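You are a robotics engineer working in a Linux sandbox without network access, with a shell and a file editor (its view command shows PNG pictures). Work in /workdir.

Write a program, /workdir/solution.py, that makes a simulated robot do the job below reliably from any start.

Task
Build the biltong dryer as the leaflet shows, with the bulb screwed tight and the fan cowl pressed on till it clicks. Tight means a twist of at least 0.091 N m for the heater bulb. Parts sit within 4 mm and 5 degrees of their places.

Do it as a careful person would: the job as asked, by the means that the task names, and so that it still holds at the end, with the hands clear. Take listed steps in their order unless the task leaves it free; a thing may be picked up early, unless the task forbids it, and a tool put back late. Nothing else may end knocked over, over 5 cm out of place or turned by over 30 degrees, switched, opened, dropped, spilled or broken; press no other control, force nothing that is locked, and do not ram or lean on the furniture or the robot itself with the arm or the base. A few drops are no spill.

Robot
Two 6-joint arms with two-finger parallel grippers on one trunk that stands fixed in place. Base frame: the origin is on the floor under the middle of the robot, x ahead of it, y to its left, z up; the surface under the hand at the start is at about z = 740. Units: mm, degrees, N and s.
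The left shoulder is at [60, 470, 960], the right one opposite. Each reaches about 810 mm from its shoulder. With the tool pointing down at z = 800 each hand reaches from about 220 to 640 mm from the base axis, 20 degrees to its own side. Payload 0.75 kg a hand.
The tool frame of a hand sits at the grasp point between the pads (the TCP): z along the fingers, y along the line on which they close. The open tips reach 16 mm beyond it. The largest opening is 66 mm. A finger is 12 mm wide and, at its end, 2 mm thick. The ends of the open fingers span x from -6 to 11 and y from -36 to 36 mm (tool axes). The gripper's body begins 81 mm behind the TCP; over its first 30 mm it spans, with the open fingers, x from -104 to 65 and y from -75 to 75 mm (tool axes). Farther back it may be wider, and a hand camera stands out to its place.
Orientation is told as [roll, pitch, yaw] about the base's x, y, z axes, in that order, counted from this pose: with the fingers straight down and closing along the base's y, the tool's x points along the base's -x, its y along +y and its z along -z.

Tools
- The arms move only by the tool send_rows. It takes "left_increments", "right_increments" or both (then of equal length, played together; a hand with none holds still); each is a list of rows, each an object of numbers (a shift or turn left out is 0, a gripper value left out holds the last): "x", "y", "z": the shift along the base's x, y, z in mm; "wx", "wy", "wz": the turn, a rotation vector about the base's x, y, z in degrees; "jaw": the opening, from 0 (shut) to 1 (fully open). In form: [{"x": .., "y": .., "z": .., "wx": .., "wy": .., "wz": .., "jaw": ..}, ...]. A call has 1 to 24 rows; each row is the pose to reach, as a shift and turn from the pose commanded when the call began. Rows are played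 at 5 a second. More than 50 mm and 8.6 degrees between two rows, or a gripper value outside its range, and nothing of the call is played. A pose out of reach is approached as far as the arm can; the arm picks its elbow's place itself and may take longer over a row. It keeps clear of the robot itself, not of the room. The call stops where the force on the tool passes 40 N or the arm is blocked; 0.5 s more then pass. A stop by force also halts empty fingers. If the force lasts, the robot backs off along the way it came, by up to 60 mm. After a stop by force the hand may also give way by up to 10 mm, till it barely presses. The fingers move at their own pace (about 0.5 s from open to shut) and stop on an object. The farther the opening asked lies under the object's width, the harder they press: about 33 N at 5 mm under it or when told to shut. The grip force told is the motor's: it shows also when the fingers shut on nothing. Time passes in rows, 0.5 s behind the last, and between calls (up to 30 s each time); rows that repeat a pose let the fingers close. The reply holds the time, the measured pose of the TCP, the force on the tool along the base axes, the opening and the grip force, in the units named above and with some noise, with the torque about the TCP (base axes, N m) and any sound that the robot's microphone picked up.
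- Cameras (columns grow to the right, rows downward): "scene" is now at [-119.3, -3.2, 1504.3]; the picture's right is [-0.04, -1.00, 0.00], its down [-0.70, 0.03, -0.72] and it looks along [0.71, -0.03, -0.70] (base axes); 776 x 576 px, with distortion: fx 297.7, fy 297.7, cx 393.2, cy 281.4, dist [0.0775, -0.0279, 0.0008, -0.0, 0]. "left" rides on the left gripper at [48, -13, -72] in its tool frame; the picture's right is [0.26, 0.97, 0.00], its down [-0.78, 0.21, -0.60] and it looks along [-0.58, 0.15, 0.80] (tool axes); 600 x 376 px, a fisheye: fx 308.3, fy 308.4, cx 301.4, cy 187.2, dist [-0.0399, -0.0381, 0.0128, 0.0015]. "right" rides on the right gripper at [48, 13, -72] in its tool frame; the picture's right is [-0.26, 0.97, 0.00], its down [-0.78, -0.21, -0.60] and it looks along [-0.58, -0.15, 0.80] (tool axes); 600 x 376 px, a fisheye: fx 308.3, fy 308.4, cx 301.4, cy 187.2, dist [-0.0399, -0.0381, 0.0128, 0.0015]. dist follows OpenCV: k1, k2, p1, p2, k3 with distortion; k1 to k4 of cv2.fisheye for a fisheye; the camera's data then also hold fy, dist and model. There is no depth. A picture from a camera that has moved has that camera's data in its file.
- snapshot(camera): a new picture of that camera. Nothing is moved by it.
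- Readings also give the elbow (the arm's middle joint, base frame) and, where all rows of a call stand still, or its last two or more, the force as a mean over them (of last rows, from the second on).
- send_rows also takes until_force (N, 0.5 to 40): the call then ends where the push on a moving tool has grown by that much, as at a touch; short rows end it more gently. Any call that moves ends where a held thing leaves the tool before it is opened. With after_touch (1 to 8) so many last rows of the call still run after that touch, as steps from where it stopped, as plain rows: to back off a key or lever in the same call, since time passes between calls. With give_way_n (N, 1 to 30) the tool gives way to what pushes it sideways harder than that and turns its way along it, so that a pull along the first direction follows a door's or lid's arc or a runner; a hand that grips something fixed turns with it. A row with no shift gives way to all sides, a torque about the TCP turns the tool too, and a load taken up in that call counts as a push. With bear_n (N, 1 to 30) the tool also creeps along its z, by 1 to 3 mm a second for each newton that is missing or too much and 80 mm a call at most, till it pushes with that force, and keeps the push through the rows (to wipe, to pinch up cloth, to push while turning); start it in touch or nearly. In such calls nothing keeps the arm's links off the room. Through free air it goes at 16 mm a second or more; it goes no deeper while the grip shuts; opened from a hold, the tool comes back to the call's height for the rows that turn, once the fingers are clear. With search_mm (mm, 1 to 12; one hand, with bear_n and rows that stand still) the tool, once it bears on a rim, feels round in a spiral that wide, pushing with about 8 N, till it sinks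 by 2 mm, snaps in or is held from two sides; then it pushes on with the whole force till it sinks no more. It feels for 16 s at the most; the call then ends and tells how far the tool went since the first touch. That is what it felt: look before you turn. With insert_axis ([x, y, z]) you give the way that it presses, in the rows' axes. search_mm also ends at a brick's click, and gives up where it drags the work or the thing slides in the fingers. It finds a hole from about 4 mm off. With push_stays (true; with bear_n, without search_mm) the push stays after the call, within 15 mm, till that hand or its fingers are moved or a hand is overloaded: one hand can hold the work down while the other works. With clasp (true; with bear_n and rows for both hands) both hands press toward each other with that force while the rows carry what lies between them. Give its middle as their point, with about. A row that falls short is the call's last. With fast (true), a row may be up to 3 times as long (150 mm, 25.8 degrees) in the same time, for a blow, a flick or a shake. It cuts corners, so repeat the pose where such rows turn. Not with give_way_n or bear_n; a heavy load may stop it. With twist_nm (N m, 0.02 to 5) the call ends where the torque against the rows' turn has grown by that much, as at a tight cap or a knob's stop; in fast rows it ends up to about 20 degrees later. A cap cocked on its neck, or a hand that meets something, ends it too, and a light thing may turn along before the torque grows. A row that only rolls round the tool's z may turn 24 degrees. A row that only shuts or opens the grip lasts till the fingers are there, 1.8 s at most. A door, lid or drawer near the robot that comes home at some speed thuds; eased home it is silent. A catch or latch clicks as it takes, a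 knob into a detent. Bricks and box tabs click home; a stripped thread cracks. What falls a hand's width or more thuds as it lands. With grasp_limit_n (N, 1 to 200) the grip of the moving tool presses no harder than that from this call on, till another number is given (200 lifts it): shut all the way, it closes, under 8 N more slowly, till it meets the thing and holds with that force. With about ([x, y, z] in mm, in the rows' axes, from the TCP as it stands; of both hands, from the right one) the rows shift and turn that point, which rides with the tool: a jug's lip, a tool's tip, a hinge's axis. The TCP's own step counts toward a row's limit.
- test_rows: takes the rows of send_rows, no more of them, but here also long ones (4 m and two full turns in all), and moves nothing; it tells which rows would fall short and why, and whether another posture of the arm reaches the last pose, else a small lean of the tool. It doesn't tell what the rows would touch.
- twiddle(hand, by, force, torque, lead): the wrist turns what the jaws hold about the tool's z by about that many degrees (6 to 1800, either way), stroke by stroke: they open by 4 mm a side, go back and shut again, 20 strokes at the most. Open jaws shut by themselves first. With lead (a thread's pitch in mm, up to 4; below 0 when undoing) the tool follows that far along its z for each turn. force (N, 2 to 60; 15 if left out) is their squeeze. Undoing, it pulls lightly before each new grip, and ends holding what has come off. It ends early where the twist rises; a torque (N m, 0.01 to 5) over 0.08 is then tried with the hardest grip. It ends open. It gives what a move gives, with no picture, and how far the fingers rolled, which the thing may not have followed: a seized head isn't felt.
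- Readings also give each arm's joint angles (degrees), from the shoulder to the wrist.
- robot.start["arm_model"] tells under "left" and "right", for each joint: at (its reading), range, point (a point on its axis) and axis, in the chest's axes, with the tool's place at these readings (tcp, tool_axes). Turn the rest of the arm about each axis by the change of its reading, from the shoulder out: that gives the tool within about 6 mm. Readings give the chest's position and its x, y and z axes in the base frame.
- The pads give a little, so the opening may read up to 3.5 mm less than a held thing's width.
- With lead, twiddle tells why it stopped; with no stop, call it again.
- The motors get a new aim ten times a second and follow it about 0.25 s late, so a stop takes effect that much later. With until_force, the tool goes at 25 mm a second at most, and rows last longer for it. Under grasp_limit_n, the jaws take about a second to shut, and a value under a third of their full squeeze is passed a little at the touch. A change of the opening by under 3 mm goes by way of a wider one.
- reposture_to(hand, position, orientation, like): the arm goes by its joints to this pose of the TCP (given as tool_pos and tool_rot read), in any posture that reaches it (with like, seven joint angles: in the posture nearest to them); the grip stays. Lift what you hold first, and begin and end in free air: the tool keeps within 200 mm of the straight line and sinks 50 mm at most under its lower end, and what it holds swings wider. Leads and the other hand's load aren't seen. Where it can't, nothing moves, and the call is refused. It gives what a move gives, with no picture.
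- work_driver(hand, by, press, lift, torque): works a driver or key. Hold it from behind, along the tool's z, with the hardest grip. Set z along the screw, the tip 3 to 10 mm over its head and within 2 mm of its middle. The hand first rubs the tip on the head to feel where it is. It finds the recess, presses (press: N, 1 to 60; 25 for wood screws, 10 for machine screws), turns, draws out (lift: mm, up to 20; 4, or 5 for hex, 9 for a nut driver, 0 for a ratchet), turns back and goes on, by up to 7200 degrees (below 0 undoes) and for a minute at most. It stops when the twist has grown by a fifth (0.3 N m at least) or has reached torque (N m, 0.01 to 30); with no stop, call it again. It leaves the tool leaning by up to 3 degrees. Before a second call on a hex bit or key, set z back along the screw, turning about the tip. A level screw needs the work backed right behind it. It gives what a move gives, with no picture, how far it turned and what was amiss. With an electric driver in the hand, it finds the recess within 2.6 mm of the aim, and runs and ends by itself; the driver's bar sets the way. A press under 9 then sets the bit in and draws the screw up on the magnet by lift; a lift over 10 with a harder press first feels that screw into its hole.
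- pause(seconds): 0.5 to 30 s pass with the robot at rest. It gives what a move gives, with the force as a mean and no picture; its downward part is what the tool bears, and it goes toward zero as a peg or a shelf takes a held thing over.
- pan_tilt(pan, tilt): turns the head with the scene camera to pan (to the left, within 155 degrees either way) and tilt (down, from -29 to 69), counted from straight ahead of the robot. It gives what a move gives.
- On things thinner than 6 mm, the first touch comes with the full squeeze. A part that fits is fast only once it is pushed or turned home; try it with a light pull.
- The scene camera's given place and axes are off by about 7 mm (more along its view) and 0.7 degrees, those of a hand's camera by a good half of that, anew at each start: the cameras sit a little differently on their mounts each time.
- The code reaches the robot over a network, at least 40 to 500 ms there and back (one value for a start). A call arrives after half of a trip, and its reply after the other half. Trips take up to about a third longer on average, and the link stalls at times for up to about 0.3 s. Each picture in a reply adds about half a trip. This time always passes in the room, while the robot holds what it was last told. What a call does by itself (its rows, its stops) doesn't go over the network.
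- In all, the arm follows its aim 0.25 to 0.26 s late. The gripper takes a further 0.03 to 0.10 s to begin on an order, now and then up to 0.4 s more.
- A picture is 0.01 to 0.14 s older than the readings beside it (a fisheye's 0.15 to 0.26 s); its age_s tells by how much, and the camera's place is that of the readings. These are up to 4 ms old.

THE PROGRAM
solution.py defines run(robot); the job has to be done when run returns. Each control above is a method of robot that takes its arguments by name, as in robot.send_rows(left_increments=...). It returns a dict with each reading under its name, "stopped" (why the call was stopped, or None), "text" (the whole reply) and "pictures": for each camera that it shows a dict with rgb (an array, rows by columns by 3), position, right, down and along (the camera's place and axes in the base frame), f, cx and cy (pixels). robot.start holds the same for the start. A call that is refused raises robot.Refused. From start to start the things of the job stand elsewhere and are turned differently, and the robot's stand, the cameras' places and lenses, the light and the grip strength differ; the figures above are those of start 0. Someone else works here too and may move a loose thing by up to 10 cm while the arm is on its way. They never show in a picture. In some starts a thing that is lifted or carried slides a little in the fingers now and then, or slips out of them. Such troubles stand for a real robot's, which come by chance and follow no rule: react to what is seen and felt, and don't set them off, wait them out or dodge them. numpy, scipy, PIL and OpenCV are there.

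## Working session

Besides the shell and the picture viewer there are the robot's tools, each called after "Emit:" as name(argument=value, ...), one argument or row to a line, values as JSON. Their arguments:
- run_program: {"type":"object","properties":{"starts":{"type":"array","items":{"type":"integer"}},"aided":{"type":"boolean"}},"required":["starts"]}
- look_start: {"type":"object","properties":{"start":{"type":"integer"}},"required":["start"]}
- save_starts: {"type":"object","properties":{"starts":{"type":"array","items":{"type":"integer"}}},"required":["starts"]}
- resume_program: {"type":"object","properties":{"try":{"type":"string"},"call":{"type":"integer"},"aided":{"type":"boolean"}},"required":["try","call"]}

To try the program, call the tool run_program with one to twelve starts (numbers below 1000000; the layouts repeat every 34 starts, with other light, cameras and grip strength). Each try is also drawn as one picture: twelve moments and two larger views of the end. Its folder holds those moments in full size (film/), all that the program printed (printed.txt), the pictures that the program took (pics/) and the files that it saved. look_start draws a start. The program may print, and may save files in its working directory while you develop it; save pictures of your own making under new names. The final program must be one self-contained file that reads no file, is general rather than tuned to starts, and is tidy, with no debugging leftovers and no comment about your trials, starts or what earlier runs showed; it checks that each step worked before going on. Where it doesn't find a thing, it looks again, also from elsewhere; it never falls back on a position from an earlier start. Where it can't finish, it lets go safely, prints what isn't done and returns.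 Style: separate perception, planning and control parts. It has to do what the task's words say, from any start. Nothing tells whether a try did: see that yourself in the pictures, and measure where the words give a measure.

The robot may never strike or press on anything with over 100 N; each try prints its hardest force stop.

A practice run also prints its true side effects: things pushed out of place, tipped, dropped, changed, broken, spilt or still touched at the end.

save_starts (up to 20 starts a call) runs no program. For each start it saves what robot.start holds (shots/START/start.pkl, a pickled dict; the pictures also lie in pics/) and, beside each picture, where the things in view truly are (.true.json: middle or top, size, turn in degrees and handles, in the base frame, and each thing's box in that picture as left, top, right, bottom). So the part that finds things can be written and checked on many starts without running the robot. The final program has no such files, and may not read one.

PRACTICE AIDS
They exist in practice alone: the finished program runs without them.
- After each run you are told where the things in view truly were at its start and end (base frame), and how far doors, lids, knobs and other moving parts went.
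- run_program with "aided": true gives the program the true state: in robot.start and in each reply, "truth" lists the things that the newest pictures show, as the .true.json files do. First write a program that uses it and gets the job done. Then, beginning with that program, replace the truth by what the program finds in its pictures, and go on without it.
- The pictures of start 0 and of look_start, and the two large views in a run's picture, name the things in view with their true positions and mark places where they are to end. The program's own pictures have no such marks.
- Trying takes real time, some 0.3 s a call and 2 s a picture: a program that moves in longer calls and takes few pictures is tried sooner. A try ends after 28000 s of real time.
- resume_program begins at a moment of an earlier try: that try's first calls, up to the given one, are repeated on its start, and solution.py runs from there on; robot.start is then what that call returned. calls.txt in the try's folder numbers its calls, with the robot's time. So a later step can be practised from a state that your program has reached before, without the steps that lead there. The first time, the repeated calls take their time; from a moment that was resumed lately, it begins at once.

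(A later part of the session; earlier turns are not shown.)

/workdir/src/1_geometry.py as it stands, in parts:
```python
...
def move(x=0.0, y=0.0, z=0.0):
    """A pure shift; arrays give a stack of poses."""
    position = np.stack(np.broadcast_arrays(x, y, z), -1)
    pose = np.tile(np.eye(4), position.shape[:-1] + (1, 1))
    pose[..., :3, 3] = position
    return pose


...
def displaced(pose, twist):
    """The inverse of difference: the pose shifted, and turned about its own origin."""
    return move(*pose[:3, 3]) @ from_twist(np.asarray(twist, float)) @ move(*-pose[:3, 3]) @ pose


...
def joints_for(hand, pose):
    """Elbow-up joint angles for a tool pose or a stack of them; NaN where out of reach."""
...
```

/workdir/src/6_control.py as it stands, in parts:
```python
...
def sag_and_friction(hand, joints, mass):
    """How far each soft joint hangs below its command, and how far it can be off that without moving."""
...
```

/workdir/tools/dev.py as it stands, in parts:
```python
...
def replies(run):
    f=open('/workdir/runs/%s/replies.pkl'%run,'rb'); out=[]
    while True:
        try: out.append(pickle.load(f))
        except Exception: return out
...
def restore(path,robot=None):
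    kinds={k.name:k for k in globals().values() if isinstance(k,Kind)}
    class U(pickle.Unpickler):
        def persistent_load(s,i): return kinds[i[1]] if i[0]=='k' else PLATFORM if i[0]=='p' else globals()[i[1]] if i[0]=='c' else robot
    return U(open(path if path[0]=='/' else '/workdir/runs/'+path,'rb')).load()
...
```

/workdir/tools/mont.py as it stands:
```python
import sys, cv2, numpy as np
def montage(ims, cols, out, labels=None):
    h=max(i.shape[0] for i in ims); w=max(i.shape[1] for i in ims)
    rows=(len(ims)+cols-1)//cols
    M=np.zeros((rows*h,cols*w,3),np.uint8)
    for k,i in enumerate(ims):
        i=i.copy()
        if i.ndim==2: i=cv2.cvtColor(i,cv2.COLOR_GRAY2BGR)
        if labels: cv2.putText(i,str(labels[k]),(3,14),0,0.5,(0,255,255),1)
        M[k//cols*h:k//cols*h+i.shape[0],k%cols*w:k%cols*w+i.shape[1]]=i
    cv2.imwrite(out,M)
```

```bash
cd /workdir; cat src/6_control.py src/7_job.py; cat tools/head.py tools/dev.py tools/exp.py tools/build.py
```

```text
# ======================================================================================
# Control
# ======================================================================================

ROW_KEYS = ("x", "y", "z", "wx", "wy", "wz")
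ROWS_A_SECOND, MOST_ROWS = 5, 24
FINE = np.array([0.3, 0.3, 1.2, 0.5, 0.5, 0.4])
COARSE = np.array([1.0, 1.0, 1.5, 0.8, 0.8, 0.8])


def sag_and_friction(hand, joints, mass):
    """How far each soft joint hangs below its command, and how far it can be off that without moving."""
    _, upper, _, fore, wrist, tool = link_poses(hand, joints)
    torque = np.zeros(6)
    for kg, link, along, bearers in ((0.5, upper, 208, 2), (0.47, fore, 180, 3), (0.56, wrist, 90, 6), (mass, tool, 25, 6)):
        rises = jacobian(hand, joints, (link @ move(z=along))[:3, 3])[2]
        torque[:bearers] -= kg * 9.81e-3 * np.degrees(rises[:bearers])
    return ([0, 0.22, 0.32, 1.3, 1.3, 0] * torque + [0, 0.3, -0.15, 0, 0, 0],
            [0, 0.185, 0.16, 0.16, 0.16, 0] * np.abs(torque) + [0.15, 0.25, 0.25, 0.15, 0.25, 0.25])


class Arm:
    """One arm: what it reads, what it holds, and the moves that it can make. Postures and poses are true ones."""

    def __init__(self, robot, hand):
        self.robot, self.hand = robot, hand
        self.calibration = Calibration(hand)
        self.load = self.hold = self.command = None
        self._note(robot.start)

    @property
    def joints(self):
        return self.reading + self.calibration.offsets

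    @property
    def tool(self):
        return tool_pose(self.hand, self.joints)

    def pieces(self):
        return arm_pieces(self.hand, self.joints, self.gap)

    def _note(self, reply):
        pose = move(*reply[f"{self.hand}_tool_pos"])
        pose[:3, :3] = Rotation.from_euler("xyz", reply[f"{self.hand}_tool_rot"], degrees=True).as_matrix()
        self.reading = joints_for(self.hand, pose @ FINGERS_DOWN)
        self.gap = reply[f"{self.hand}_finger_gap"]
        if self.load:
            self.load.pose = self.tool @ self.hold
        return reply

    def _commands(self, postures):
        """Poses to command so that the joints pass through the postures in spite of sag and friction."""
        lead, last = np.zeros(6), self.joints
        for joints in postures:
            sag, friction = sag_and_friction(self.hand, joints, self.load.kind.mass if self.load else 0)
            lead, last = np.clip(lead + 4 * (joints - last), -friction, friction), joints
            yield tool_pose(self.hand, joints - self.calibration.offsets - sag + lead)

    def _resting_command(self, joints):
        sag, _ = sag_and_friction(self.hand, joints, self.load.kind.mass if self.load else 0)
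        return tool_pose(self.hand, joints - self.calibration.offsets - sag)

    def take_command(self):
        """Rows count from the commanded pose, which isn't told. This sets it, and the arm stays where it is."""
        self.command = self._resting_command(self.joints)
        angles = Rotation.from_matrix((self.command @ FINGERS_DOWN)[:3, :3]).as_euler("xyz", degrees=True)
        self._note(self.robot.reposture_to(hand=self.hand, position=self.command[:3, 3].tolist(),
                                           orientation=angles.tolist()))

    def play(self, commands, gap=None, **options):
        """Sends poses as rows, in as many calls as it takes. Returns the last reply."""
        poses = []
        for last, pose in itertools.pairwise([self.command, *commands]):
            step = difference(pose, last)
            count = 1 + int(max(norm(step[:3]) / 48, norm(step[3:]) / 8.3))
            poses += [displaced(last, step * (i + 1) / count) for i in range(count)]
        jaw = {} if gap is None else {"jaw": float(np.clip(gap / WIDEST_GAP, 0, 1))}
        for batch in np.array_split(poses, -(-len(poses) // MOST_ROWS)):
            rows = [dict(zip(ROW_KEYS, difference(pose, self.command).tolist()), **jaw) for pose in batch]
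            reply = self._note(self.robot.send_rows(**{f"{self.hand}_increments": rows}, **options))
            self.command = tool_pose(self.hand, self.reading) if reply["stopped"] else batch[-1]
            if reply["stopped"]:
                break
        return reply

    def follow(self, path, speed=170.0, gap=None):
        """Goes through the postures and comes to rest at the last."""
        postures = [self.joints]
        for start, goal in itertools.pairwise([self.joints, *path[1:]]):
            postures += list(np.linspace(start, goal, 2 + int(way_length(start, goal) * ROWS_A_SECOND / speed))[1:])
        postures[-1:] = [postures[-1] + share * (postures[-2] - postures[-1]) for share in (0.4, 0.1, 0, 0, 0)]
        reply = self.play([*self._commands(postures[1:]), self._resting_command(postures[-1])], gap)
        if reply["stopped"]:
            raise Trouble(f"the {self.hand} arm was stopped: {reply['stopped']}")

    def glide(self, tool, speed=80.0, gap=None):
        self.follow(straight_path(self.hand, self.tool, tool), speed, gap)

    def settle(self, goal, offset=np.eye(4), tolerance=FINE):
        """Nudges the joints till a frame on the tool is at the goal. The sticky shoulder is spared small steps."""
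        for _ in range(8):
            frame = self.tool @ offset
            error = difference(goal, frame) / tolerance
            if np.abs(error).max() < 1:
                break
            slopes = jacobian(self.hand, self.joints, frame[:3, 3]) / tolerance[:, None]
            step = np.linalg.solve(slopes.T @ slopes + 0.5 * np.eye(6), slopes.T @ error)
            if abs(step[1]) < 0.2:
                step = np.linalg.solve(slopes.T @ slopes + np.diag([0.5, 1e6, 0.5, 0.5, 0.5, 0.5]), slopes.T @ error)
            self.play([*self._commands([self.joints + step] * 2), self._resting_command(self.joints + step)])


# ======================================================================================
# The job
# ======================================================================================

LARGE_KINDS = (BASE, LID, LEAFLET, STAND, RACK, TRAY)
SMALL_KINDS = (COWL, DISH, DISH, SHIELD, FAN, BULB, ROD, ROD, ROD)


class Workshop:
    """The robot and what it knows of the table."""

    def __init__(self, robot):
        self.robot = robot
        self.arms = {hand: Arm(robot, hand) for hand in HANDS}
        self.eyes = Eyes(robot, self.arms)
        self.things, self.table = [PLATFORM], None

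    def all(self, *kinds):
        return [thing for thing in self.things if thing.kind in kinds]

    def space(self, arm):
        others = [piece for other in self.arms.values() if other is not arm for piece in other.pieces()]
        load = arm.load and Thing(arm.load.kind, arm.hold)
        return Space(arm.hand, [thing for thing in self.things if thing is not arm.load] + others, arm.gap, load)

    def travel(self, arm, joints):
        arm.follow(self.space(arm).path(arm.joints, joints))

    def park(self, arm, swing=0.0):
        posture = parking_posture(arm.hand, swing)
        if way_length(arm.joints, posture) > 40:
            self.travel(arm, posture)

    def wake(self):
        for hand, arm in self.arms.items():
            find_mount(arm.calibration, self.eyes.develop(hand, self.robot.start["pictures"][hand]), WIDEST_GAP)
            arm.take_command()
        for arm in sorted(self.arms.values(), key=lambda arm: -abs(arm.tool[1, 3])):
            if arm.tool[2, 3] < 1030:
                arm.follow([arm.joints, arm.joints - [0, (1040 - arm.tool[2, 3]) / 6, 0, 0, 0, 0]])
            self.park(arm)
        self.robot.pan_tilt(pan=0, tilt=50)

    def survey(self):
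        """Finds everything on the table, and with it the errors of the arms and cameras."""
        overview = self.eyes.take("scene")
        given = overview.pose
        self.table = find_table(overview)
        groups = []

        def enter(found, spread):
            if found:
                self.things += found
                groups.append(Freedom(found, found[0].pose, spread))

        for kind in LARGE_KINDS:
            enter(spot(kind, [overview], self.things, WORK_AREA, ON_TABLE), ON_TABLE)
        pictures, slack = [overview], [Freedom([overview], overview.pose, (5, 5, 9, 0.5, 0.5, 0.5))]
        landmarks = [group for group in groups if group.members[0].kind is not LEAFLET]
        adjust(pictures, [], landmarks, slack, (3, 2))
        tour = Tour(self.table, WORK_AREA)
        for hand, arm in self.arms.items():
            for lowest, margin in ((1040, 75), (1020, 70), (980, 60), (900, 50), (880, 45), (880, 45)):
                self.travel(arm, tour.next_view(self.space(arm), arm.calibration.mount, self.all(BASE, LID, TRAY, STAND),
                                                lowest, margin))
                picture = self.eyes.take(hand)
                pictures.append(picture)
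                register(picture, arm.calibration, [thing for group in landmarks for thing in group.members])
                slack.append(Freedom([picture], picture.pose, UNSTEADY))
            self.park(arm)
        calibrations = [arm.calibration for arm in self.arms.values()]
        adjust(pictures, calibrations, landmarks, slack, (12, 8, 5, 3, 2))
        for kind in SMALL_KINDS:
            enter(spot(kind, pictures, self.things, WORK_AREA, ON_ANYTHING, TABLE_Z + np.array([0, 14])), ON_ANYTHING)
        self.eyes.head_error = inv(given) @ overview.pose
import sys,os; sys.path.insert(0,'/workdir/tools'); os.environ['OPENBLAS_NUM_THREADS']='1'
import build; build.load(globals()); exec(compile(open('/workdir/tools/dev.py').read(),'/workdir/tools/dev.py','exec'))
# development harness: exec'd after the sources
import pickle,time,os,sys,traceback,io,gzip
np.set_printoptions(precision=2,suppress=True,linewidth=200)
from mont import montage
_f=None
def log(*a):
    global _f
    if os.environ.get('STDOUT'): return print(*a)
    if _f is None: _f=open('log.txt','a')
    print(*a,file=_f,flush=True)
KNOWN=('clock','left_','right_','chest','head pan','right joints','left joints','stops so far','stopped in')
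def extra(rep): return [l for l in rep['text'].split('\n') if l.strip() and not l.startswith(KNOWN)]
class Spy:
    def __init__(s,robot,n=0):
        s.r=robot; s.n=n; s.start=robot.start; s.Refused=robot.Refused; s.shop=None; s.truth=robot.start.get('truth'); s.f=open('replies.pkl','wb'); pickle.dump(('start',{},dict(robot.start)),s.f); s.cpu=time.process_time(); s.quiet=False
    def __getattr__(s,name):
        def call(**kw):
            cpu=time.process_time()-s.cpu; t=time.time()
            try: rep=getattr(s.r,name)(**kw)
            except s.Refused as e:
                s.n+=1; log('#%d'%s.n,name,'REFUSED',e); raise
            s.n+=1; s.last=rep
            if rep.get('truth'): s.truth=rep['truth']
            pickle.dump((name,kw,dict(rep)),s.f); s.f.flush()
            h=kw.get('hand') or next((k[:-11] for k in kw if k.endswith('_increments')),None)
            o={k:v for k,v in kw.items() if not k.endswith('_increments') and k not in('hand','position','orientation')}
            if h: log('#%d'%s.n,name[:4],h[0],len(kw.get(h+'_increments',[])),'cpu%.1f'%cpu,'t%.1f'%rep['clock'],rep[h+'_tool_pos'],'F',rep[h+'_ft_force'],'gap',rep[h+'_finger_gap'],o or '',(rep['stopped'] or '').replace('(the readings are from after the stop)','').replace('the commanded pose is now the measured one','CM'),extra(rep) or '')
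            else: log('#%d'%s.n,name,'cpu%.1f'%cpu,o)
            s.cpu=time.process_time(); return rep
        return call
def replies(run):
    f=open('/workdir/runs/%s/replies.pkl'%run,'rb'); out=[]
    while True:
        try: out.append(pickle.load(f))
        except Exception: return out
class _P(pickle.Pickler):
    def persistent_id(s,o):
        if isinstance(o,Kind): return ('k',o.name)
        if o is PLATFORM: return ('p',)
        if isinstance(o,Spy): return ('r',)
        if isinstance(o,type) and globals().get(o.__name__) is o and o.__module__==Thing.__module__: return ('c',o.__name__)
def save(o,name):
    with open(name,'wb') as f: _P(f).dump(o)
def restore(path,robot=None):
    kinds={k.name:k for k in globals().values() if isinstance(k,Kind)}
    class U(pickle.Unpickler):
        def persistent_load(s,i): return kinds[i[1]] if i[0]=='k' else PLATFORM if i[0]=='p' else globals()[i[1]] if i[0]=='c' else robot
    return U(open(path if path[0]=='/' else '/workdir/runs/'+path,'rb')).load()
def checkpoint(shop,tag=''):
    save(shop,'ck%d.pkl'%shop.robot.n); log('CHECKPOINT',shop.robot.n,tag)
def desc(t): return '%s %s yaw %.1f lean %.1f %s'%(t.kind.name,t.middle.round(1),bearing(t.pose[:3,0]),lean(t.pose),np.array(getattr(t,'note',[])))
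def draw(pic,outs=(),things=(),z=1,flip=True):
    im=cv2.resize(pic.rgb[...,::-1],None,fx=z,fy=z,interpolation=cv2.INTER_CUBIC)
    for t in things:
        for s in t.kind.solids:
            for a,b in s.outline(apply(inv(t.pose),pic.eye)[0]):
                P=apply(t.pose,np.linspace(a,b,8)); u=pic.project(P)
                if abs(u).max()<1500 and (unit(P-pic.eye)@pic.pose[:3,2]).min()>.2: cv2.polylines(im,[np.round(((u+.5)*z-.5)*16).astype(np.int32)],False,(255,0,255),1,cv2.LINE_AA,4)
    for o in outs:
        if o.picture is pic and len(o.points):
            for u,a in zip(o.pixels(),o.agreeing()): cv2.circle(im,tuple(np.round((u+.5)*z-.5).astype(int)),1,(255,0,0) if a else (0,0,255),-1)
    return np.ascontiguousarray(im[::-1,::-1]) if pic.fisheye and flip else im
PICS=[]
_dev=Eyes.develop
def _develop(self,camera,data):
    p=_dev(self,camera,data); p.name='%s%d'%(camera,getattr(self.robot,'n',0)); PICS.append(p); del PICS[:-30]; return p
Eyes.develop=_develop
def shot(p,outs,things,name=None): cv2.imwrite('o_%s.png'%(name or p.name),draw(p,outs,things,2))
def measure(shop,things,pic,spread,reaches=(14,8,5,3,2),frame=None):
    old=things[0].pose; f=Freedom(things,things[0].pose@move(*things[0].kind.bounds.middle) if frame is None else frame,spread)
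    o=fit([pic],things,[f],shop.things,reaches); q=agreement(o)
    log('  measure',things[0].kind.name,'q %.2f n %d'%(q,sum(len(x.points) for x in o)),f.used,'sd',np.sqrt(np.diag(f.covariance))); shot(pic,o,things); return q
_settle=Arm.settle
def settle(self,goal,offset=np.eye(4),tolerance=FINE):
    log('  settle from',difference(goal,self.tool@offset)); _settle(self,goal,offset,tolerance); log('  settled',difference(goal,self.tool@offset))
Arm.settle=settle
def jaw(arm,gap,**o): return arm.play([arm.command]*3,gap,**o)
def take(shop,thing,plan):
    arm=shop.arms[plan.hand]; log('TAKE',desc(thing),plan.hand,'cost',plan.cost,'tilt',lean(plan.grip))
    for o in shop.arms.values():
        if o is not arm: shop.park(o)
    shop.travel(arm,joints_for(arm.hand,thing.pose@plan.grip@move(z=-plan.back_off)))
    measure(shop,[thing],shop.eyes.take(arm.hand),(5,5,.1,.05,.05,4 if thing.kind.period else .01))
    tool=thing.pose@plan.grip
    arm.glide(tool,gap=plan.width+OPEN_TO_TAKE); arm.settle(tool,tolerance=COARSE)
    jaw(arm,0)
    arm.load,arm.hold=thing,inv(arm.tool)@thing.pose
    log('  hold vs plan',difference(arm.hold@plan.grip@PINCH,PINCH))
    d=difference(arm.hold@plan.grip@PINCH,PINCH)*[1,0,1,0,1,0]; arm.hold=displaced(PINCH,d)@inv(plan.grip@PINCH)
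    arm.glide(move(z=GRIPS[thing.kind].lift)@arm.tool,50)
    inhand(shop,arm)
    return arm
def inhand(shop,arm,keep=False):
    p=shop.eyes.take(arm.hand); arm.load.pose=arm.tool@arm.hold
    measure(shop,[arm.load],p,(2,1,1,1,2,1),frame=arm.tool@PINCH)
    if keep: arm.hold=inv(arm.tool)@arm.load.pose
    else: arm.load.pose=arm.tool@arm.hold
    return p
def over(shop,arm,goal,entry):
    shop.travel(arm,joints_for(arm.hand,move(z=entry)@goal@inv(arm.hold)))
def leave(shop,arm,plan):
    jaw(arm,plan.width+OPEN_TO_LEAVE); t=arm.load; arm.load=None
    arm.glide(arm.tool@move(z=-plan.back_off)); jaw(arm,66.2)
    measure(shop,[t],shop.eyes.take(arm.hand),(5,5,.1,.05,.05,4 if t.kind.period else .01))
def put(shop,arm,plan):
    over(shop,arm,plan.goal,plan.entry); inhand(shop,arm)
    arm.glide(move(z=5)@plan.goal@inv(arm.hold)); arm.settle(move(z=5)@plan.goal,arm.hold)
    arm.glide(move(z=-3)@plan.goal@inv(arm.hold),20); log('  down',difference(plan.goal,arm.load.pose))
    t=arm.load; jaw(arm,plan.width+OPEN_TO_LEAVE); arm.load=None; t.pose=plan.goal
    arm.glide(arm.tool@move(z=-plan.back_off)); jaw(arm,66.2)
    measure(shop,[t],shop.eyes.take(arm.hand),(5,5,.1,.05,.05,4 if t.kind.period else .01))
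def plan_for(shop,t,goal,entry,hands=HANDS,upright=False):
    return best_transfer(t.kind,t.pose,goal,entry,[o for o in shop.things if o is not t],upright,hands=hands)
def shift(shop,t,goal,hands=HANDS,entry=30):
    plan=plan_for(shop,t,goal,entry,hands); put(shop,take(shop,t,plan),plan)
def lookat(shop,arm,point,dist=(170,260),dip=(50,85),margin=25,head=None):
    r=np.random.default_rng(1); n=1500; point=np.array(point,float)
    J=looking_postures(arm.hand,arm.calibration.mount,np.tile(point,(n,1)),r.uniform(*dist,n),bearing(point-SHOULDER[arm.hand])+r.uniform(-120,120,n) if head is None else r.uniform(*head,n),r.uniform(*dip,n))
    J=J[strain(J)<3]; J=J[np.argsort(way_length(arm.joints,J))][:300]; J=J[shop.space(arm).clearance(J)>margin]
    shop.travel(arm,J[0]); return shop.eyes.take(arm.hand)
def resume(robot,path):
    spy=Spy(robot,int(path.split('ck')[-1][:-4])); return restore(path,spy)
def fetch(shop,t,goal,entry,hands=HANDS,upright=False):
    plan=plan_for(shop,t,goal,entry,hands,upright)
    if plan.cost>8:
        plan=resting_place(t.kind,t.pose,goal,entry,shop.table,[o for o in shop.things if o is not t],upright=upright); log('RELAY',plan.goal[:3,3])
        put(shop,take(shop,t,plan),plan); plan=plan_for(shop,t,goal,entry,hands,upright)
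    arm=take(shop,t,plan); over(shop,arm,plan.goal,plan.entry); p=inhand(shop,arm); shop.plan=plan
    base,=shop.all(BASE); old=base.pose; measure(shop,[base],p,(2,2,.1,.05,.05,.5),(8,5,3,2)); plan.goal=base.pose@inv(old)@plan.goal
    return arm,plan
def hover(arm,plan,z):
    arm.glide(move(z=z)@plan.goal@inv(arm.hold)); arm.settle(move(z=z)@plan.goal,arm.hold)
def down(arm,plan,z,v=20):
    try: arm.glide(move(z=z)@plan.goal@inv(arm.hold),v)
    except Trouble as e: log(e)
    log('  down',difference(arm.load.pose,plan.goal))
import glob
def source(upto='9'): return ''.join(open(f).read() for f in sorted(glob.glob('/workdir/src/*.py')) if f.split('/')[-1][0]<=upto)
def load(g,upto='9'):
    for f in sorted(glob.glob('/workdir/src/*.py')):
        if f.split('/')[-1][0]<=upto: exec(compile(open(f).read(),f,'exec'),g)
```

```bash
cd /workdir; cat solution.py; tail -40 runs/015_start7/log.txt | cut -c1-330; cat tools/fake.py tools/replay.py tools/mo.py
```

```text
exec(open('/workdir/tools/head.py').read()); exec(open('/workdir/tools/exp.py').read())
def run(robot):
    shop=resume(robot,'009_start7/ck33.pkl')
    base,=shop.all(BASE)
    arm,plan=fetch(shop,shop.all(BULB)[0],base.pose@move(z=40),35,upright=True)
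    hover(arm,plan,14); down(arm,plan,-8); inhand(shop,arm)
    checkpoint(shop)
    r=shop.arms['right']; p=lookat(shop,r,base.pose[:3,3]+[0,0,50],(170,230),(25,40)); shot(p,[],shop.things)
    checkpoint(shop)
    for i in range(3):
        rep=arm._note(shop.robot.twiddle(hand=arm.hand,by=360,force=15,torque=.12,lead=2.8)); log(rep['text'][-400:], difference(arm.load.pose,plan.goal))
        shot(shop.eyes.take('right'),[],[base])
right_ft_torque: [0.01, 0.03, 0.04]
right_finger_gap: 65.8
right_grasp_force: 0.0
right_joint angles: [56.0, 38.4, 0.0, 78.1, 0.9, 27.0, -16.5]
right_elbow: [189.7, -280.4, 1158.2]
chest position: [-0.0, 0.1, 959.9]
chest axes: [[1.0, 0.0, 0.0], [0.0, 1.0, -0.0001], [0.0, 0.0001, 1.0]]
head pan, tilt: [0.0, 49.9]
fingers rolled: 283.0
strokes: 5
stopped: the arm has no room for the strokes [ 2.52 -6.35 -3.04  0.29 -1.45 56.48]
#93 snapshot cpu0.0 {'camera': 'right'}
#94 twid l 0 cpu0.0 t272.6 [468.5, 147.1, 826.4] F [2.0, 0.8, 1.1] gap 24.1 {'by': 360, 'force': 15, 'torque': 0.12, 'lead': 2.8} the arm has no room for the strokes ['fingers rolled: 3.0', 'strokes: 3', 'stopped: the arm has no room for the strokes']
.4, -0.9]
right_ft_torque: [0.02, 0.0, -0.02]
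right_finger_gap: 65.8
right_grasp_force: 0.0
right_joint angles: [56.0, 38.3, 0.0, 78.1, 0.9, 27.1, -16.5]
right_elbow: [188.9, -274.9, 1158.2]
chest position: [-0.0, 0.1, 959.9]
chest axes: [[1.0, 0.0, 0.0], [0.0, 1.0, -0.0001], [0.0, 0.0001, 1.0]]
head pan, tilt: [0.1, 49.9]
fingers rolled: 3.0
strokes: 3
stopped: the arm has no room for the strokes [ 3.1  -7.73 -2.99  0.36 -2.23 55.85]
#95 snapshot cpu0.0 {'camera': 'right'}
#96 twid l 0 cpu0.0 t299.4 [468.3, 146.7, 826.7] F [-8.8, 6.6, 0.8] gap 24.1 {'by': 360, 'force': 15, 'torque': 0.12, 'lead': 2.8} the arm has no room for the strokes ['fingers rolled: 3.0', 'strokes: 3', 'stopped: the arm has no room for the strokes']
0.6, 0.2, -0.4]
right_ft_torque: [0.01, 0.01, 0.01]
right_finger_gap: 65.8
right_grasp_force: 0.1
right_joint angles: [56.0, 38.2, 0.0, 78.1, 0.9, 27.1, -16.5]
right_elbow: [188.9, -274.9, 1158.2]
chest position: [-0.0, -0.0, 959.9]
chest axes: [[1.0, 0.0, 0.0], [0.0, 1.0, 0.0], [0.0, 0.0, 1.0]]
head pan, tilt: [0.0, 49.9]
fingers rolled: 3.0
strokes: 3
stopped: the arm has no room for the strokes [ 2.82 -7.49 -2.91 -0.14 -1.54 74.9 ]
#97 snapshot cpu0.0 {'camera': 'right'}
# a kinematic stand-in that replays start pictures, to catch plain bugs
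class Fake:
    class Refused(Exception): pass
    def __init__(s,n):
        s.start=pickle.load(open('/workdir/shots/%d/start.pkl'%n,'rb')); s.T={}; s.t=0; s.gap={h:66.2 for h in HANDS}
        for h in HANDS:
            p=move(*s.start[h+'_tool_pos']); p[:3,:3]=Rotation.from_euler('xyz',s.start[h+'_tool_rot'],degrees=True).as_matrix(); s.T[h]=p@FINGERS_DOWN
    def rep(s):
        r=dict(clock=s.t,stopped=None,text='')
        for h in HANDS: r.update({h+'_tool_pos':s.T[h][:3,3].round(1),h+'_tool_rot':Rotation.from_matrix((s.T[h]@FINGERS_DOWN)[:3,:3]).as_euler('xyz',degrees=True),h+'_ft_force':[0,0,0],h+'_finger_gap':s.gap[h]})
        return r
    def reposture_to(s,hand,position,orientation): return s.rep()
    def pan_tilt(s,**k): return s.rep()
    def snapshot(s,camera): return dict(pictures=s.start['pictures'])
    def send_rows(s,**k):
        for h in HANDS:
            if h+'_increments' in k:
                r=k[h+'_increments']; s.t+=.7+len(r)/5; s.T[h]=displaced(s.T[h],[r[-1][x] for x in ROW_KEYS])
        return s.rep()
class Replay:
    class Refused(Exception): pass
    def __init__(s,run,skip=0):
        s.R=replies(run); s.start=s.R[0][2]; s.i=skip
    def __getattr__(s,name):
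        def call(**k):
            s.i+=1; n,_,r=s.R[s.i]; assert n==name,(s.i,n,name); return r
        return call
def seq(run):
    """pictures with the last readings before them"""
    out=[]; last=None
    for n,k,r in replies(run):
        if n=='snapshot': out.append((k['camera'],r['pictures'][k['camera']],last))
        else: last=r
    return out
import sys,cv2; sys.path.insert(0,'/workdir/tools')
from mont import montage
cols=int(sys.argv[1]); z=float(sys.argv[2]); f=sys.argv[3:]
def rd(x):
    i=cv2.imread(x)
    if '/pics/' in x and 'scene' not in x: i=i[::-1,::-1]
    return cv2.resize(i,None,fx=z,fy=z,interpolation=cv2.INTER_AREA if z<1 else cv2.INTER_CUBIC)
montage([rd(x) for x in f],cols,'/workdir/view/a.png',[x.replace('runs/','')[-34:] for x in f])
```

```bash
cd /workdir; ls runs/015_start7 runs/015_start7/film; python tools/mo.py 2 0.7 runs/015_start7/o_right91.png runs/015_start7/o_right93.png runs/015_start7/o_right95.png runs/015_start7/o_right97.png
```

```text
runs/015_start7:
calls.txt
ck88.pkl
ck91.pkl
film
film.png
log.txt
o_left36.png
o_left43.png
o_left46.png
o_left60.png
o_left62.png
o_left74.png
o_left77.png
o_left88.png
o_right91.png
o_right93.png
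o_right95.png
o_right97.png
pics
printed.txt
replies.pkl
solution.py

runs/015_start7/film:
00_0s.png
01_18s.png
02_30s.png
03_52s.png
04_77s.png
05_98s.png
06_112s.png
07_137s.png
08_163s.png
09_194s.png
10_247s.png
11_300s.png
```

View /workdir/view/a.png

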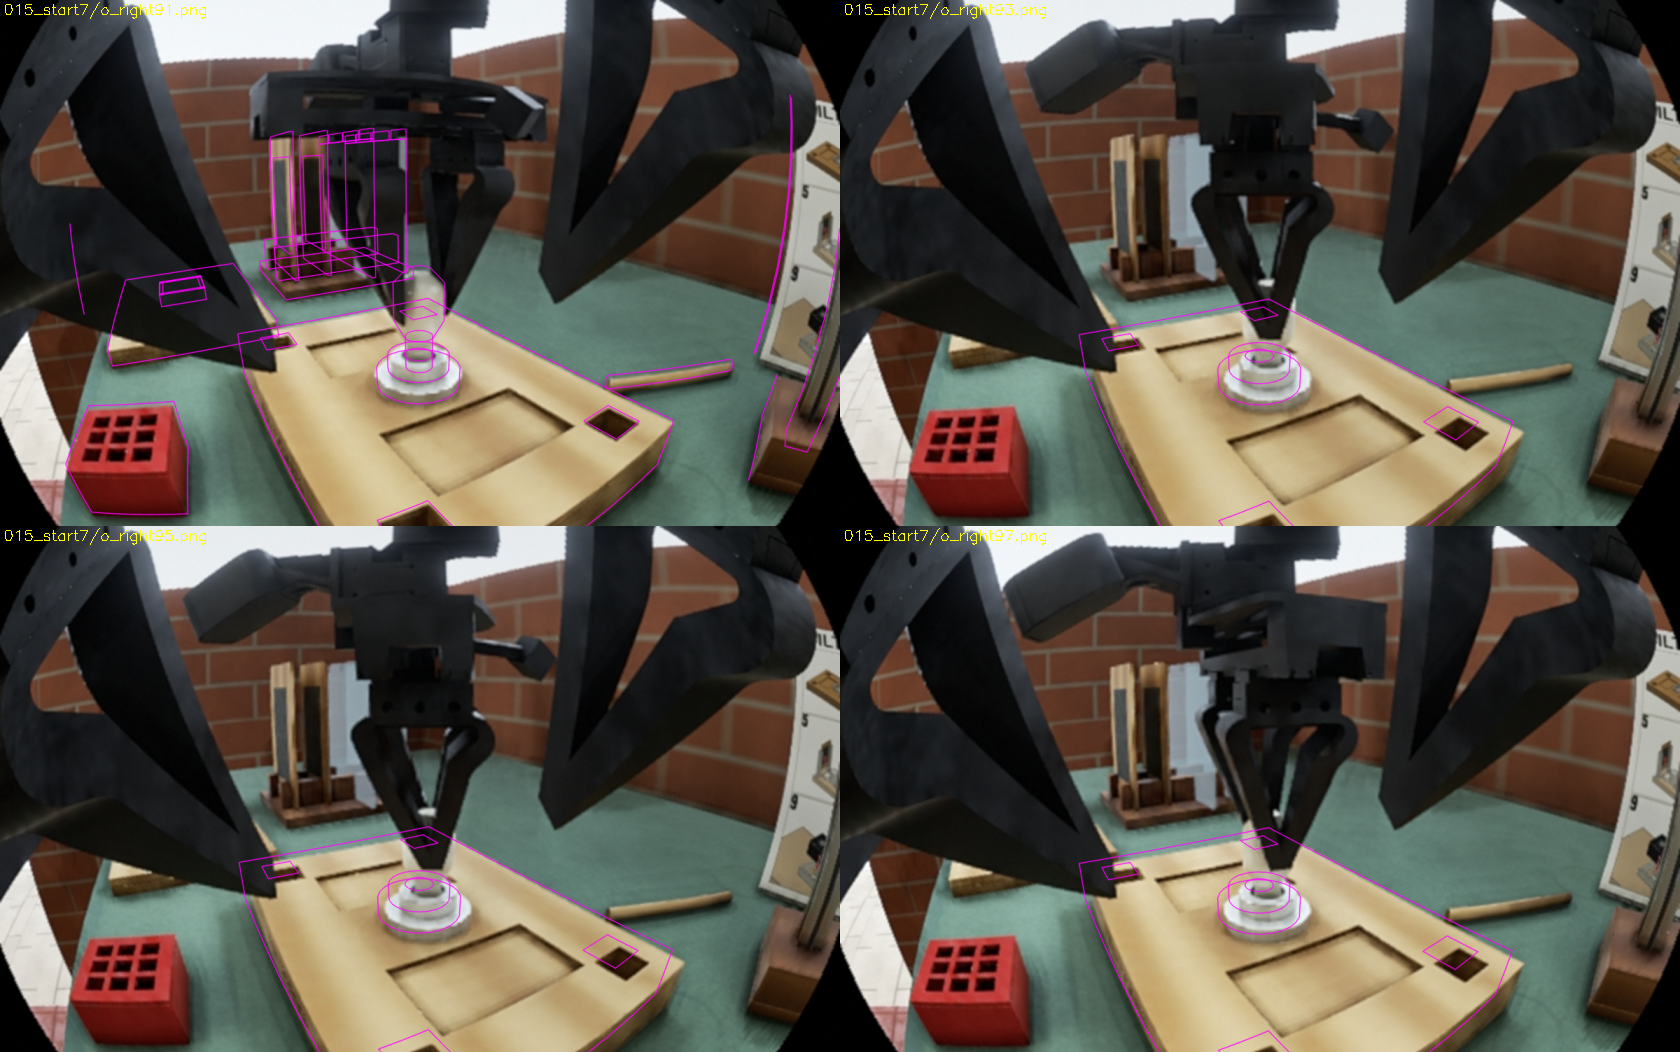

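```bash
cd /workdir; cat > tools/jdata.py <<'EOF'
# joint command/response sequences from recorded runs
def jpose(r,h):
    p=move(*r[h+'_tool_pos']); p[:3,:3]=Rotation.from_euler('xyz',r[h+'_tool_rot'],degrees=True).as_matrix(); return p@FINGERS_DOWN
def jseq(run,ck=None):
    R=replies(run); cmd={h:None for h in HANDS}; off={h:np.zeros(6) for h in HANDS}
    if ck:
        shop=restore(ck)
        for h in HANDS: cmd[h]=shop.arms[h].command; off[h]=shop.arms[h].calibration.offsets
    out=[]; last=R[0][2]
    for i,(n,k,r) in enumerate(R[1:]):
        if n=='snapshot': continue
        if n=='reposture_to':
            h=k['hand']; p=move(*k['position']); p[:3,:3]=Rotation.from_euler('xyz',k['orientation'],degrees=True).as_matrix(); cmd[h]=p@FINGERS_DOWN
        elif n=='send_rows':
            for h in HANDS:
                if h+'_increments' in k and cmd[h] is not None and h+'_tool_pos' in last:
                    P=[cmd[h]]+[displaced(cmd[h],[x.get(a,0) for a in ROW_KEYS]) for x in k[h+'_increments']]
                    out.append(dict(i=i+1,h=h,C=joints_for(h,np.array(P)),q0=joints_for(h,jpose(last,h)),q1=joints_for(h,jpose(r,h)),t0=last['clock'],t1=r['clock'],stop=r['stopped'],gap=r[h+'_finger_gap'],F=r[h+'_ft_force'],T=r[h+'_ft_torque'],ja=r[h+'_joint angles'],k={a:b for a,b in k.items() if 'incr' not in a}))
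                    cmd[h]=jpose(r,h) if r['stopped'] else P[-1]
        elif 'hand' in k: cmd[k['hand']]=None
        last=r
    return out
EOF
grep -h "resume(robot" runs/01*/solution.py; cat > /tmp/a.py <<'EOF'
exec(open('/workdir/tools/head.py').read()); exec(open('/workdir/tools/jdata.py').read())
S=jseq('015_start7','009_start7/ck33.pkl')
for s in S:
    C=s['C']; sag,fr=sag_and_friction(s['h'],s['q1'],0)
    print(s['i']+33,s['h'][0],len(C)-1,'dt%.1f'%(s['t1']-s['t0']),'push',C[-2]-s['q0'] if len(C)<6 else '','rest',C[-1]-s['q1'],'moved',s['q1']-s['q0'], 'q',s['q1'].round(0)[1:3],'sag',sag[1:3],fr[1:3])
EOF
STDOUT=1 python /tmp/a.py
```

```text
    shop=resume(robot,'009_start0/ck39.pkl')
    shop=resume(robot,'010_start0/ck66.pkl'); shop.robot.n=80
    shop=resume(robot,'010_start0/ck66.pkl'); shop.robot.n=80
    shop=resume(robot,'010_start0/ck66.pkl'); shop.robot.n=80
    shop=resume(robot,'010_start0/ck66.pkl'); shop.robot.n=80
    shop=resume(robot,'009_start7/ck33.pkl')
34 l 15 dt6.4 push  rest [ 0.22 -0.2  -0.85  0.16 -0.16  0.35] moved [ 24.5   42.18 -30.97   2.93 -16.35  91.9 ] q [20. 78.] sag [1.32 0.65] [1.1  0.65]
35 l 15 dt3.9 push  rest [ 0.07 -1.69 -0.38 -0.08 -0.07  0.  ] moved [ 16.41  28.16 -20.4    2.03 -10.63  61.27] q [48. 57.] sag [1.62 0.64] [1.36 0.64]
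37 l 12 dt3.7 push  rest [-0.11 -1.75  0.04 -0.06 -0.08 -0.25] moved [ 0.64  6.16 -2.03  0.09 -4.51  0.32] q [54. 55.] sag [1.65 0.62] [1.39 0.63]
38 l 3 dt1.5 push [-0.26 -1.65  0.46 -0.24  0.4  -0.42] rest [-0.07 -1.68 -0.27 -0.   -0.3   0.2 ] moved [-0.04  0.02  0.1  -0.08  0.44 -0.37] q [54. 55.] sag [1.65 0.62] [1.39 0.63]
39 l 3 dt1.5 push [-0.23 -1.65  0.3  -0.   -0.48  0.34] rest [-0.09 -1.71 -0.35  0.08 -0.08 -0.32] moved [ 0.01  0.06  0.02 -0.05 -0.14  0.41] q [54. 55.] sag [1.65 0.62] [1.39 0.63]
40 l 3 dt1.4 push [-0.22 -1.65  0.18 -0.14  0.27 -0.43] rest [-0.05 -1.6  -0.55 -0.02 -0.21  0.03] moved [-0.02 -0.06  0.09  0.03  0.22 -0.21] q [54. 56.] sag [1.65 0.62] [1.38 0.63]
41 l 3 dt1.6 push [-0.05 -1.6  -0.55 -0.02 -0.21  0.03] rest [-0.07 -1.55 -0.09  0.12 -0.22 -0.09] moved [ 0.02 -0.05 -0.46 -0.15  0.01  0.13] q [54. 55.] sag [1.65 0.62] [1.39 0.63]
42 l 10 dt2.8 push  rest [-0.02 -1.61  0.09  0.31 -0.45 -0.15] moved [ 0.02 -2.95 -2.11 -0.42  4.56  0.52] q [51. 53.] sag [1.65 0.64] [1.38 0.65]
44 l 23 dt6.2 push  rest [-0.14 -0.36  0.16 -0.29 -0.6  -0.14] moved [ -19.61  -13.01    5.38   -3.04   15.38 -155.62] q [38. 58.] sag [1.53 0.64] [1.28 0.64]
45 l 23 dt5.4 push  rest [ 0.1  -1.53 -0.92  0.07 -0.04  0.02] moved [ -10.75    6.29    8.65  -11.55  -17.66 -110.25] q [45. 67.] sag [1.56 0.6 ] [1.31 0.62]
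47 l 9 dt3.1 push  rest [-0.05 -2.15 -0.23 -0.16 -0.18  0.26] moved [ 0.16  3.32  0.34 -0.12 -3.5   0.52] q [48. 67.] sag [1.57 0.58] [1.32 0.61]
48 l 3 dt1.4 push [-0.21 -3.43  0.23 -0.17  0.13  0.45] rest [-0.07 -1.61 -0.68  0.06 -0.04 -0.17] moved [ 0.   -0.46  0.29 -0.18  0.03  0.37] q [47. 68.] sag [1.57 0.58] [1.32 0.61]
49 l 3 dt1.5 push [-0.19 -1.61 -0.91  0.15 -0.11 -0.34] rest [-0.01 -1.65 -0.18 -0.16 -0.23  0.05] moved [-0.03  0.04 -0.49  0.15  0.17 -0.14] q [47. 67.] sag [1.57 0.58] [1.32 0.62]
50 l 3 dt1.5 push [-0.14 -1.61  0.36 -0.13 -0.38 -0.04] rest [-0.03 -1.6  -0.4  -0.04  0.13 -0.05] moved [ 0.   -0.01  0.13 -0.07 -0.25  0.04] q [47. 67.] sag [1.57 0.58] [1.32 0.61]
51 l 3 dt1.6 push [-0.12 -1.61  0.26  0.1   0.34 -0.16] rest [-0.02 -1.5  -0.6  -0.19 -0.05  0.12] moved [-0.   -0.12  0.23  0.13  0.14 -0.15] q [47. 67.] sag [1.57 0.58] [1.32 0.61]
52 l 3 dt1.4 push [-0.19 -1.61  0.23 -0.32 -0.51  0.35] rest [-0.02 -1.58 -0.6  -0.08  0.04 -0.03] moved [-0.02 -0.03  0.2  -0.08 -0.29  0.13] q [47. 68.] sag [1.57 0.58] [1.32 0.61]
53 l 3 dt1.4 push [-0.06 -1.61 -0.18 -0.13 -0.07  0.05] rest [-0.08 -1.65 -0.42 -0.01 -0.07  0.01] moved [ 0.06  0.04 -0.1  -0.1   0.02  0.  ] q [47. 68.] sag [1.57 0.58] [1.32 0.61]
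54 l 3 dt1.5 push [-0.22 -1.61 -0.07  0.14  0.25  0.06] rest [-0.1  -1.62 -0.6  -0.02 -0.13 -0.33] moved [ 0.03  0.01  0.1  -0.    0.15  0.34] q [47. 68.] sag [1.57 0.58] [1.32 0.61]
55 l 3 dt1.4 push [-0.23 -1.61 -0.63  0.1  -0.37 -0.52] rest [ 0.06 -1.6  -0.48 -0.15  0.43  0.42] moved [-0.14 -0.02 -0.13  0.08 -0.54 -0.69] q [47. 68.] sag [1.57 0.58] [1.32 0.61]
56 l 7 dt2.2 push  rest [ 0.01 -1.51 -0.76 -0.04  0.16 -0.15] moved [ 0.03  0.69  0.46 -0.16 -0.68  0.7 ] q [48. 68.] sag [1.57 0.57] [1.32 0.61]
57 l 3 dt1.7 push [ 0.01 -1.51 -0.76 -0.04  0.16 -0.15] rest [ 0.01 -1.5  -0.71 -0.04  0.11 -0.14] moved [-0.   -0.01 -0.04  0.    0.05 -0.01] q [48. 68.] sag [1.57 0.57] [1.32 0.61]
58 l 12 dt3.2 push  rest [-0.12 -1.83 -0.22  0.03  0.09  0.19] moved [ 1.03 -5.15 -0.59  0.34  5.55 -0.42] q [43. 67.] sag [1.55 0.6 ] [1.3  0.63]
59 l 3 dt1.6 push [-0.12 -1.83 -0.22  0.03  0.09  0.19] rest [-0.12 -1.8  -0.35  0.16  0.2  -0.27] moved [-0.   -0.02  0.13 -0.13 -0.11  0.45] q [43. 67.] sag [1.55 0.6 ] [1.3  0.63]
61 l 9 dt3.4 push  rest [ 0.02 -1.79  0.08 -0.11 -0.19 -0.13] moved [ -4.54   4.84 -10.18  10.67   9.39   6.38] q [48. 57.] sag [1.6  0.61] [1.34 0.63]
63 l 12 dt3.7 push  rest [ 0.1  -2.02  0.5   0.15 -0.69  0.2 ] moved [-0.16  4.46  1.82 -0.24 -5.95 -0.41] q [52. 59.] sag [1.61 0.59] [1.36 0.62]
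64 l 3 dt1.4 push [ 0.25 -1.62  0.34  0.3   0.36  0.4 ] rest [-0.01 -1.63  0.22 -0.02 -0.52  0.16] moved [ 0.11  0.01 -0.5   0.16  0.64 -0.01] q [52. 59.] sag [1.62 0.59] [1.36 0.62]
65 l 3 dt1.5 push [-0.09 -1.62  0.76  0.07 -0.65  0.39] rest [ 0.01 -1.57 -0.51  0.02  0.12  0.02] moved [-0.03 -0.05  0.65 -0.   -0.52  0.12] q [52. 59.] sag [1.61 0.59] [1.35 0.62]
66 l 3 dt1.4 push [ 0.07 -1.62  0.25  0.02 -0.31  0.27] rest [ 0.02 -1.58 -0.42 -0.02  0.05  0.07] moved [-0.   -0.04  0.05  0.03 -0.11 -0.01] q [52. 59.] sag [1.61 0.59] [1.35 0.62]
67 l 3 dt1.4 push [ 0.07 -1.62  0.27 -0.08 -0.16  0.3 ] rest [ 0.01 -1.65 -0.24  0.01 -0.2   0.04] moved [ 0.    0.03 -0.11 -0.03  0.17  0.02] q [52. 59.] sag [1.61 0.59] [1.35 0.62]
68 l 3 dt1.4 push [ 0.08 -1.62  0.31  0.02 -0.37  0.26] rest [ 0.02 -1.65 -0.16  0.01 -0.23  0.05] moved [-0.01  0.03 -0.14 -0.    0.11  0.  ] q [52. 59.] sag [1.61 0.59] [1.36 0.62]
69 l 3 dt1.4 push [ 0.12 -1.62  0.39  0.04 -0.41  0.25] rest [ 0.03 -1.58 -0.29  0.01 -0.14  0.06] moved [-0.01 -0.04  0.05  0.   -0.02 -0.01] q [52. 59.] sag [1.61 0.59] [1.35 0.62]
70 l 3 dt1.4 push [ 0.15 -1.62  0.4   0.04 -0.46  0.28] rest [ 0.04 -1.59 -0.22 -0.02 -0.13  0.07] moved [-0.01 -0.02  0.01  0.03 -0.08 -0.01] q [52. 59.] sag [1.61 0.59] [1.36 0.62]
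71 l 3 dt1.4 push [ 0.17 -1.62  0.44 -0.05 -0.43  0.31] rest [ 0.01 -1.67 -0.1   0.02 -0.3   0.03] moved [ 0.02  0.05 -0.08 -0.03  0.12  0.03] q [52. 59.] sag [1.61 0.59] [1.36 0.62]
72 l 3 dt1.6 push [ 0.01 -1.67 -0.1   0.02 -0.3   0.03] rest [ 0.   -1.6  -0.19 -0.01 -0.18  0.03] moved [ 0.01 -0.06  0.08  0.03 -0.12 -0.  ] q [52. 59.] sag [1.61 0.59] [1.35 0.62]
73 l 10 dt2.9 push  rest [-0.07 -1.63 -0.37  0.13  0.13 -0.08] moved [ 0.07 -2.98 -1.55 -0.13  4.13  0.09] q [49. 58.] sag [1.61 0.61] [1.35 0.63]
75 l 22 dt5.8 push  rest [ 0.18 -2.99  0.29  0.11 -0.37  0.23] moved [ 11.5   -8.91  -0.13  -0.28   9.24 127.19] q [40. 57.] sag [1.55 0.63] [1.3  0.64]
76 l 22 dt5.2 push  rest [-0.17 -1.38 -0.74 -0.04  0.04 -0.2 ] moved [  9.6   -1.72  12.1    0.35 -10.37 104.17] q [38. 70.] sag [1.51 0.6 ] [1.26 0.63]
78 l 8 dt3.0 push  rest [-0.08 -1.5  -0.73 -0.04  0.09  0.21] moved [-0.01  1.64  1.47  0.   -3.02 -0.46] q [40. 71.] sag [1.51 0.59] [1.27 0.62]
79 l 3 dt1.4 push [-0.24 -1.55 -0.8  -0.09  0.01  0.43] rest [-0.05 -1.57 -0.49 -0.04  0.02 -0.07] moved [-0.04  0.02 -0.16  0.02 -0.02  0.26] q [40. 71.] sag [1.51 0.59] [1.27 0.62]
80 l 3 dt1.4 push [-0.19 -1.55 -0.18 -0.21  0.31 -0.21] rest [ 0.03 -1.53 -0.45 -0.05 -0.05  0.02] moved [-0.08 -0.02 -0.08 -0.    0.11 -0.07] q [40. 71.] sag [1.51 0.59] [1.27 0.62]
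81 l 3 dt1.4 push [ 0.15 -1.55  0.22 -0.2  -0.33  0.07] rest [ 0.04 -1.51 -0.38 -0.06 -0.01  0.03] moved [-0.01 -0.04 -0.03  0.02 -0.07 -0.01] q [40. 71.] sag [1.51 0.59] [1.27 0.62]
82 l 3 dt1.4 push [ 0.17 -1.55  0.31 -0.21 -0.32  0.11] rest [ 0.01 -1.63 -0.79 -0.04  0.2   0.02] moved [ 0.03  0.08  0.47 -0.03 -0.27  0.  ] q [40. 71.] sag [1.51 0.59] [1.27 0.62]
83 l 3 dt1.4 push [ 0.04 -1.55 -1.53 -0.19  0.55  0.1 ] rest [-0.13 -1.49 -0.19  0.28  0.09 -0.38] moved [ 0.14 -0.06 -0.71 -0.32  0.2   0.4 ] q [40. 71.] sag [1.52 0.59] [1.27 0.62]
84 l 3 dt1.5 push [-0.24 -1.55  0.51  0.35  0.17 -0.54] rest [-0.07 -1.54 -0.47  0.1  -0.06 -0.32] moved [-0.03 -0.01  0.35  0.1   0.09  0.02] q [40. 71.] sag [1.51 0.59] [1.27 0.62]
85 l 3 dt1.4 push [-0.22 -1.55  0.19  0.26 -0.34 -0.57] rest [-0.09 -1.53 -0.38  0.07  0.1  -0.22] moved [ 0.01 -0.02 -0.06  0.04 -0.19 -0.1 ] q [40. 71.] sag [1.51 0.59] [1.27 0.62]
86 l 3 dt1.4 push [-0.24 -1.55  0.29  0.24  0.3  -0.49] rest [-0.04 -1.55 -0.55 -0.02 -0.04 -0.13] moved [-0.05  0.    0.21  0.11  0.09 -0.1 ] q [40. 71.] sag [1.51 0.59] [1.27 0.62]
87 l 11 dt3.0 push  rest [-0.02 -0.74 -0.5  -0.16 -0.61  0.09] moved [-0.04  1.12  0.89  0.18 -2.19 -0.28] q [41. 72.] sag [1.52 0.58] [1.27 0.61]
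89 r 14 dt4.3 push  rest [ 0.16 -0.26 -0.88  0.2  -0.1  -0.36] moved [ 31.03  40.51 -22.33   1.57 -42.77 -12.6 ] q [16. 90.] sag [1.28 0.67] [1.07 0.66]
90 r 13 dt3.4 push  rest [ 0.08 -1.42 -0.43 -0.6  -0.18  0.85] moved [ 17.63  22.9  -12.38   1.62 -23.79  -8.15] q [39. 78.] sag [1.54 0.65] [1.3  0.65]
```

```bash
cd /workdir; cat > /tmp/a.py <<'EOF'
exec(open('/workdir/tools/head.py').read()); exec(open('/workdir/tools/jdata.py').read())
R=[r for n,k,r in replies('015_start7') if n=='send_rows'][5:48]
for k in('tool_pos','tool_rot','joint angles','elbow','ft_force','ft_torque','finger_gap'):
    A=np.array([r['right_'+k] for r in R]); print(k,A.mean(0),np.round(np.diff(A,axis=0).std(0)/2**.5,3).tolist())
Q=np.array([joints_for('right',jpose(r,'right')) for r in R]); print(Q.mean(0),np.round(np.diff(Q,axis=0).std(0)/2**.5,3).tolist())
print(R[10]['text'])
D=np.array([np.delete(r['left_joint angles'],2)-joints_for('left',jpose(r,'left')) for r in R]); print(D.mean(0),D.std(0))
n,k,r=[x for x in replies('015_start7') if x[0]=='snapshot'][0]; print(r.keys(), r['text']); print({a:b for a,b in r['pictures']['left'].items() if a!='rgb'})
EOF
STDOUT=1 python /tmp/a.py
```

```text
tool_pos [ 287.24 -442.02 1066.44] [18.877, 31.413, 11.083]
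tool_rot [-2.15  0.54  4.05] [0.216, 2.598, 4.83]
joint angles [  7.92 -23.76   0.   112.08  -1.97  92.4    3.75] [3.353, 4.366, 0.0, 2.415, 0.173, 4.603, 1.369]
elbow [  -7.24 -478.17 1257.67] [19.286, 10.338, 2.921]
ft_force [-0.06 -0.18 -0.29] [1.545, 1.089, 0.591]
ft_torque [-0.02 -0.02  0.01] [0.031, 0.029, 0.024]
finger_gap 65.80000000000001 0.0
[  7.95 -23.78 112.1   -1.98  92.36   3.81] [3.345, 4.367, 2.407, 0.169, 4.611, 1.359]
clock: 136.9
left_tool_pos: [582.4, 316.8, 794.3]
left_tool_rot: [1.0, 5.8, -131.8]
left_ft_force: [-4.4, 2.5, -1.1]
left_ft_torque: [-0.13, -0.07, 0.01]
left_finger_gap: 24.0
left_grasp_force: 33.0
left_joint angles: [18.2, 47.4, 0.0, 67.6, -5.7, 61.9, -111.2]
left_elbow: [308.1, 388.4, 1121.7]
right_tool_pos: [283.2, -448.8, 1068.8]
right_tool_rot: [-2.1, 1.1, 3.0]
right_ft_force: [1.0, -0.8, -0.2]
right_ft_torque: [-0.02, -0.03, 0.0]
right_finger_gap: 65.8
right_grasp_force: 0.1
right_joint angles: [7.2, -24.7, 0.0, 112.6, -2.0, 93.4, 4.0]
right_elbow: [-11.4, -480.4, 1258.3]
left joints allow a turn about the tool's z of: [60.0, -280.0]
chest position: [-0.0, -0.0, 959.9]
chest axes: [[1.0, 0.0, 0.0], [0.0, 1.0, 0.0], [0.0, 0.0, 1.0]]
head pan, tilt: [0.1, 49.9]
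[ 0.01 -0.    0.01 -0.03 -0.03 -0.02] [0.04 0.04 0.06 0.06 0.06 0.06]
dict_keys(['stopped', 'text', 'taken', 'truth', 'pictures']) taken
{'position': array([455.2,  -4.9, 918. ]), 'right': array([-0.83, -0.54,  0.13]), 'down': array([-0.43,  0.78,  0.46]), 'along': array([-0.35,  0.33, -0.88]), 'f': 308.3, 'cx': 301.4, 'cy': 187.2, 'fy': 308.4, 'dist': array([-0.04, -0.04,  0.01,  0.  ]), 'model': 'fisheye', 'age_s': 0.184}
```

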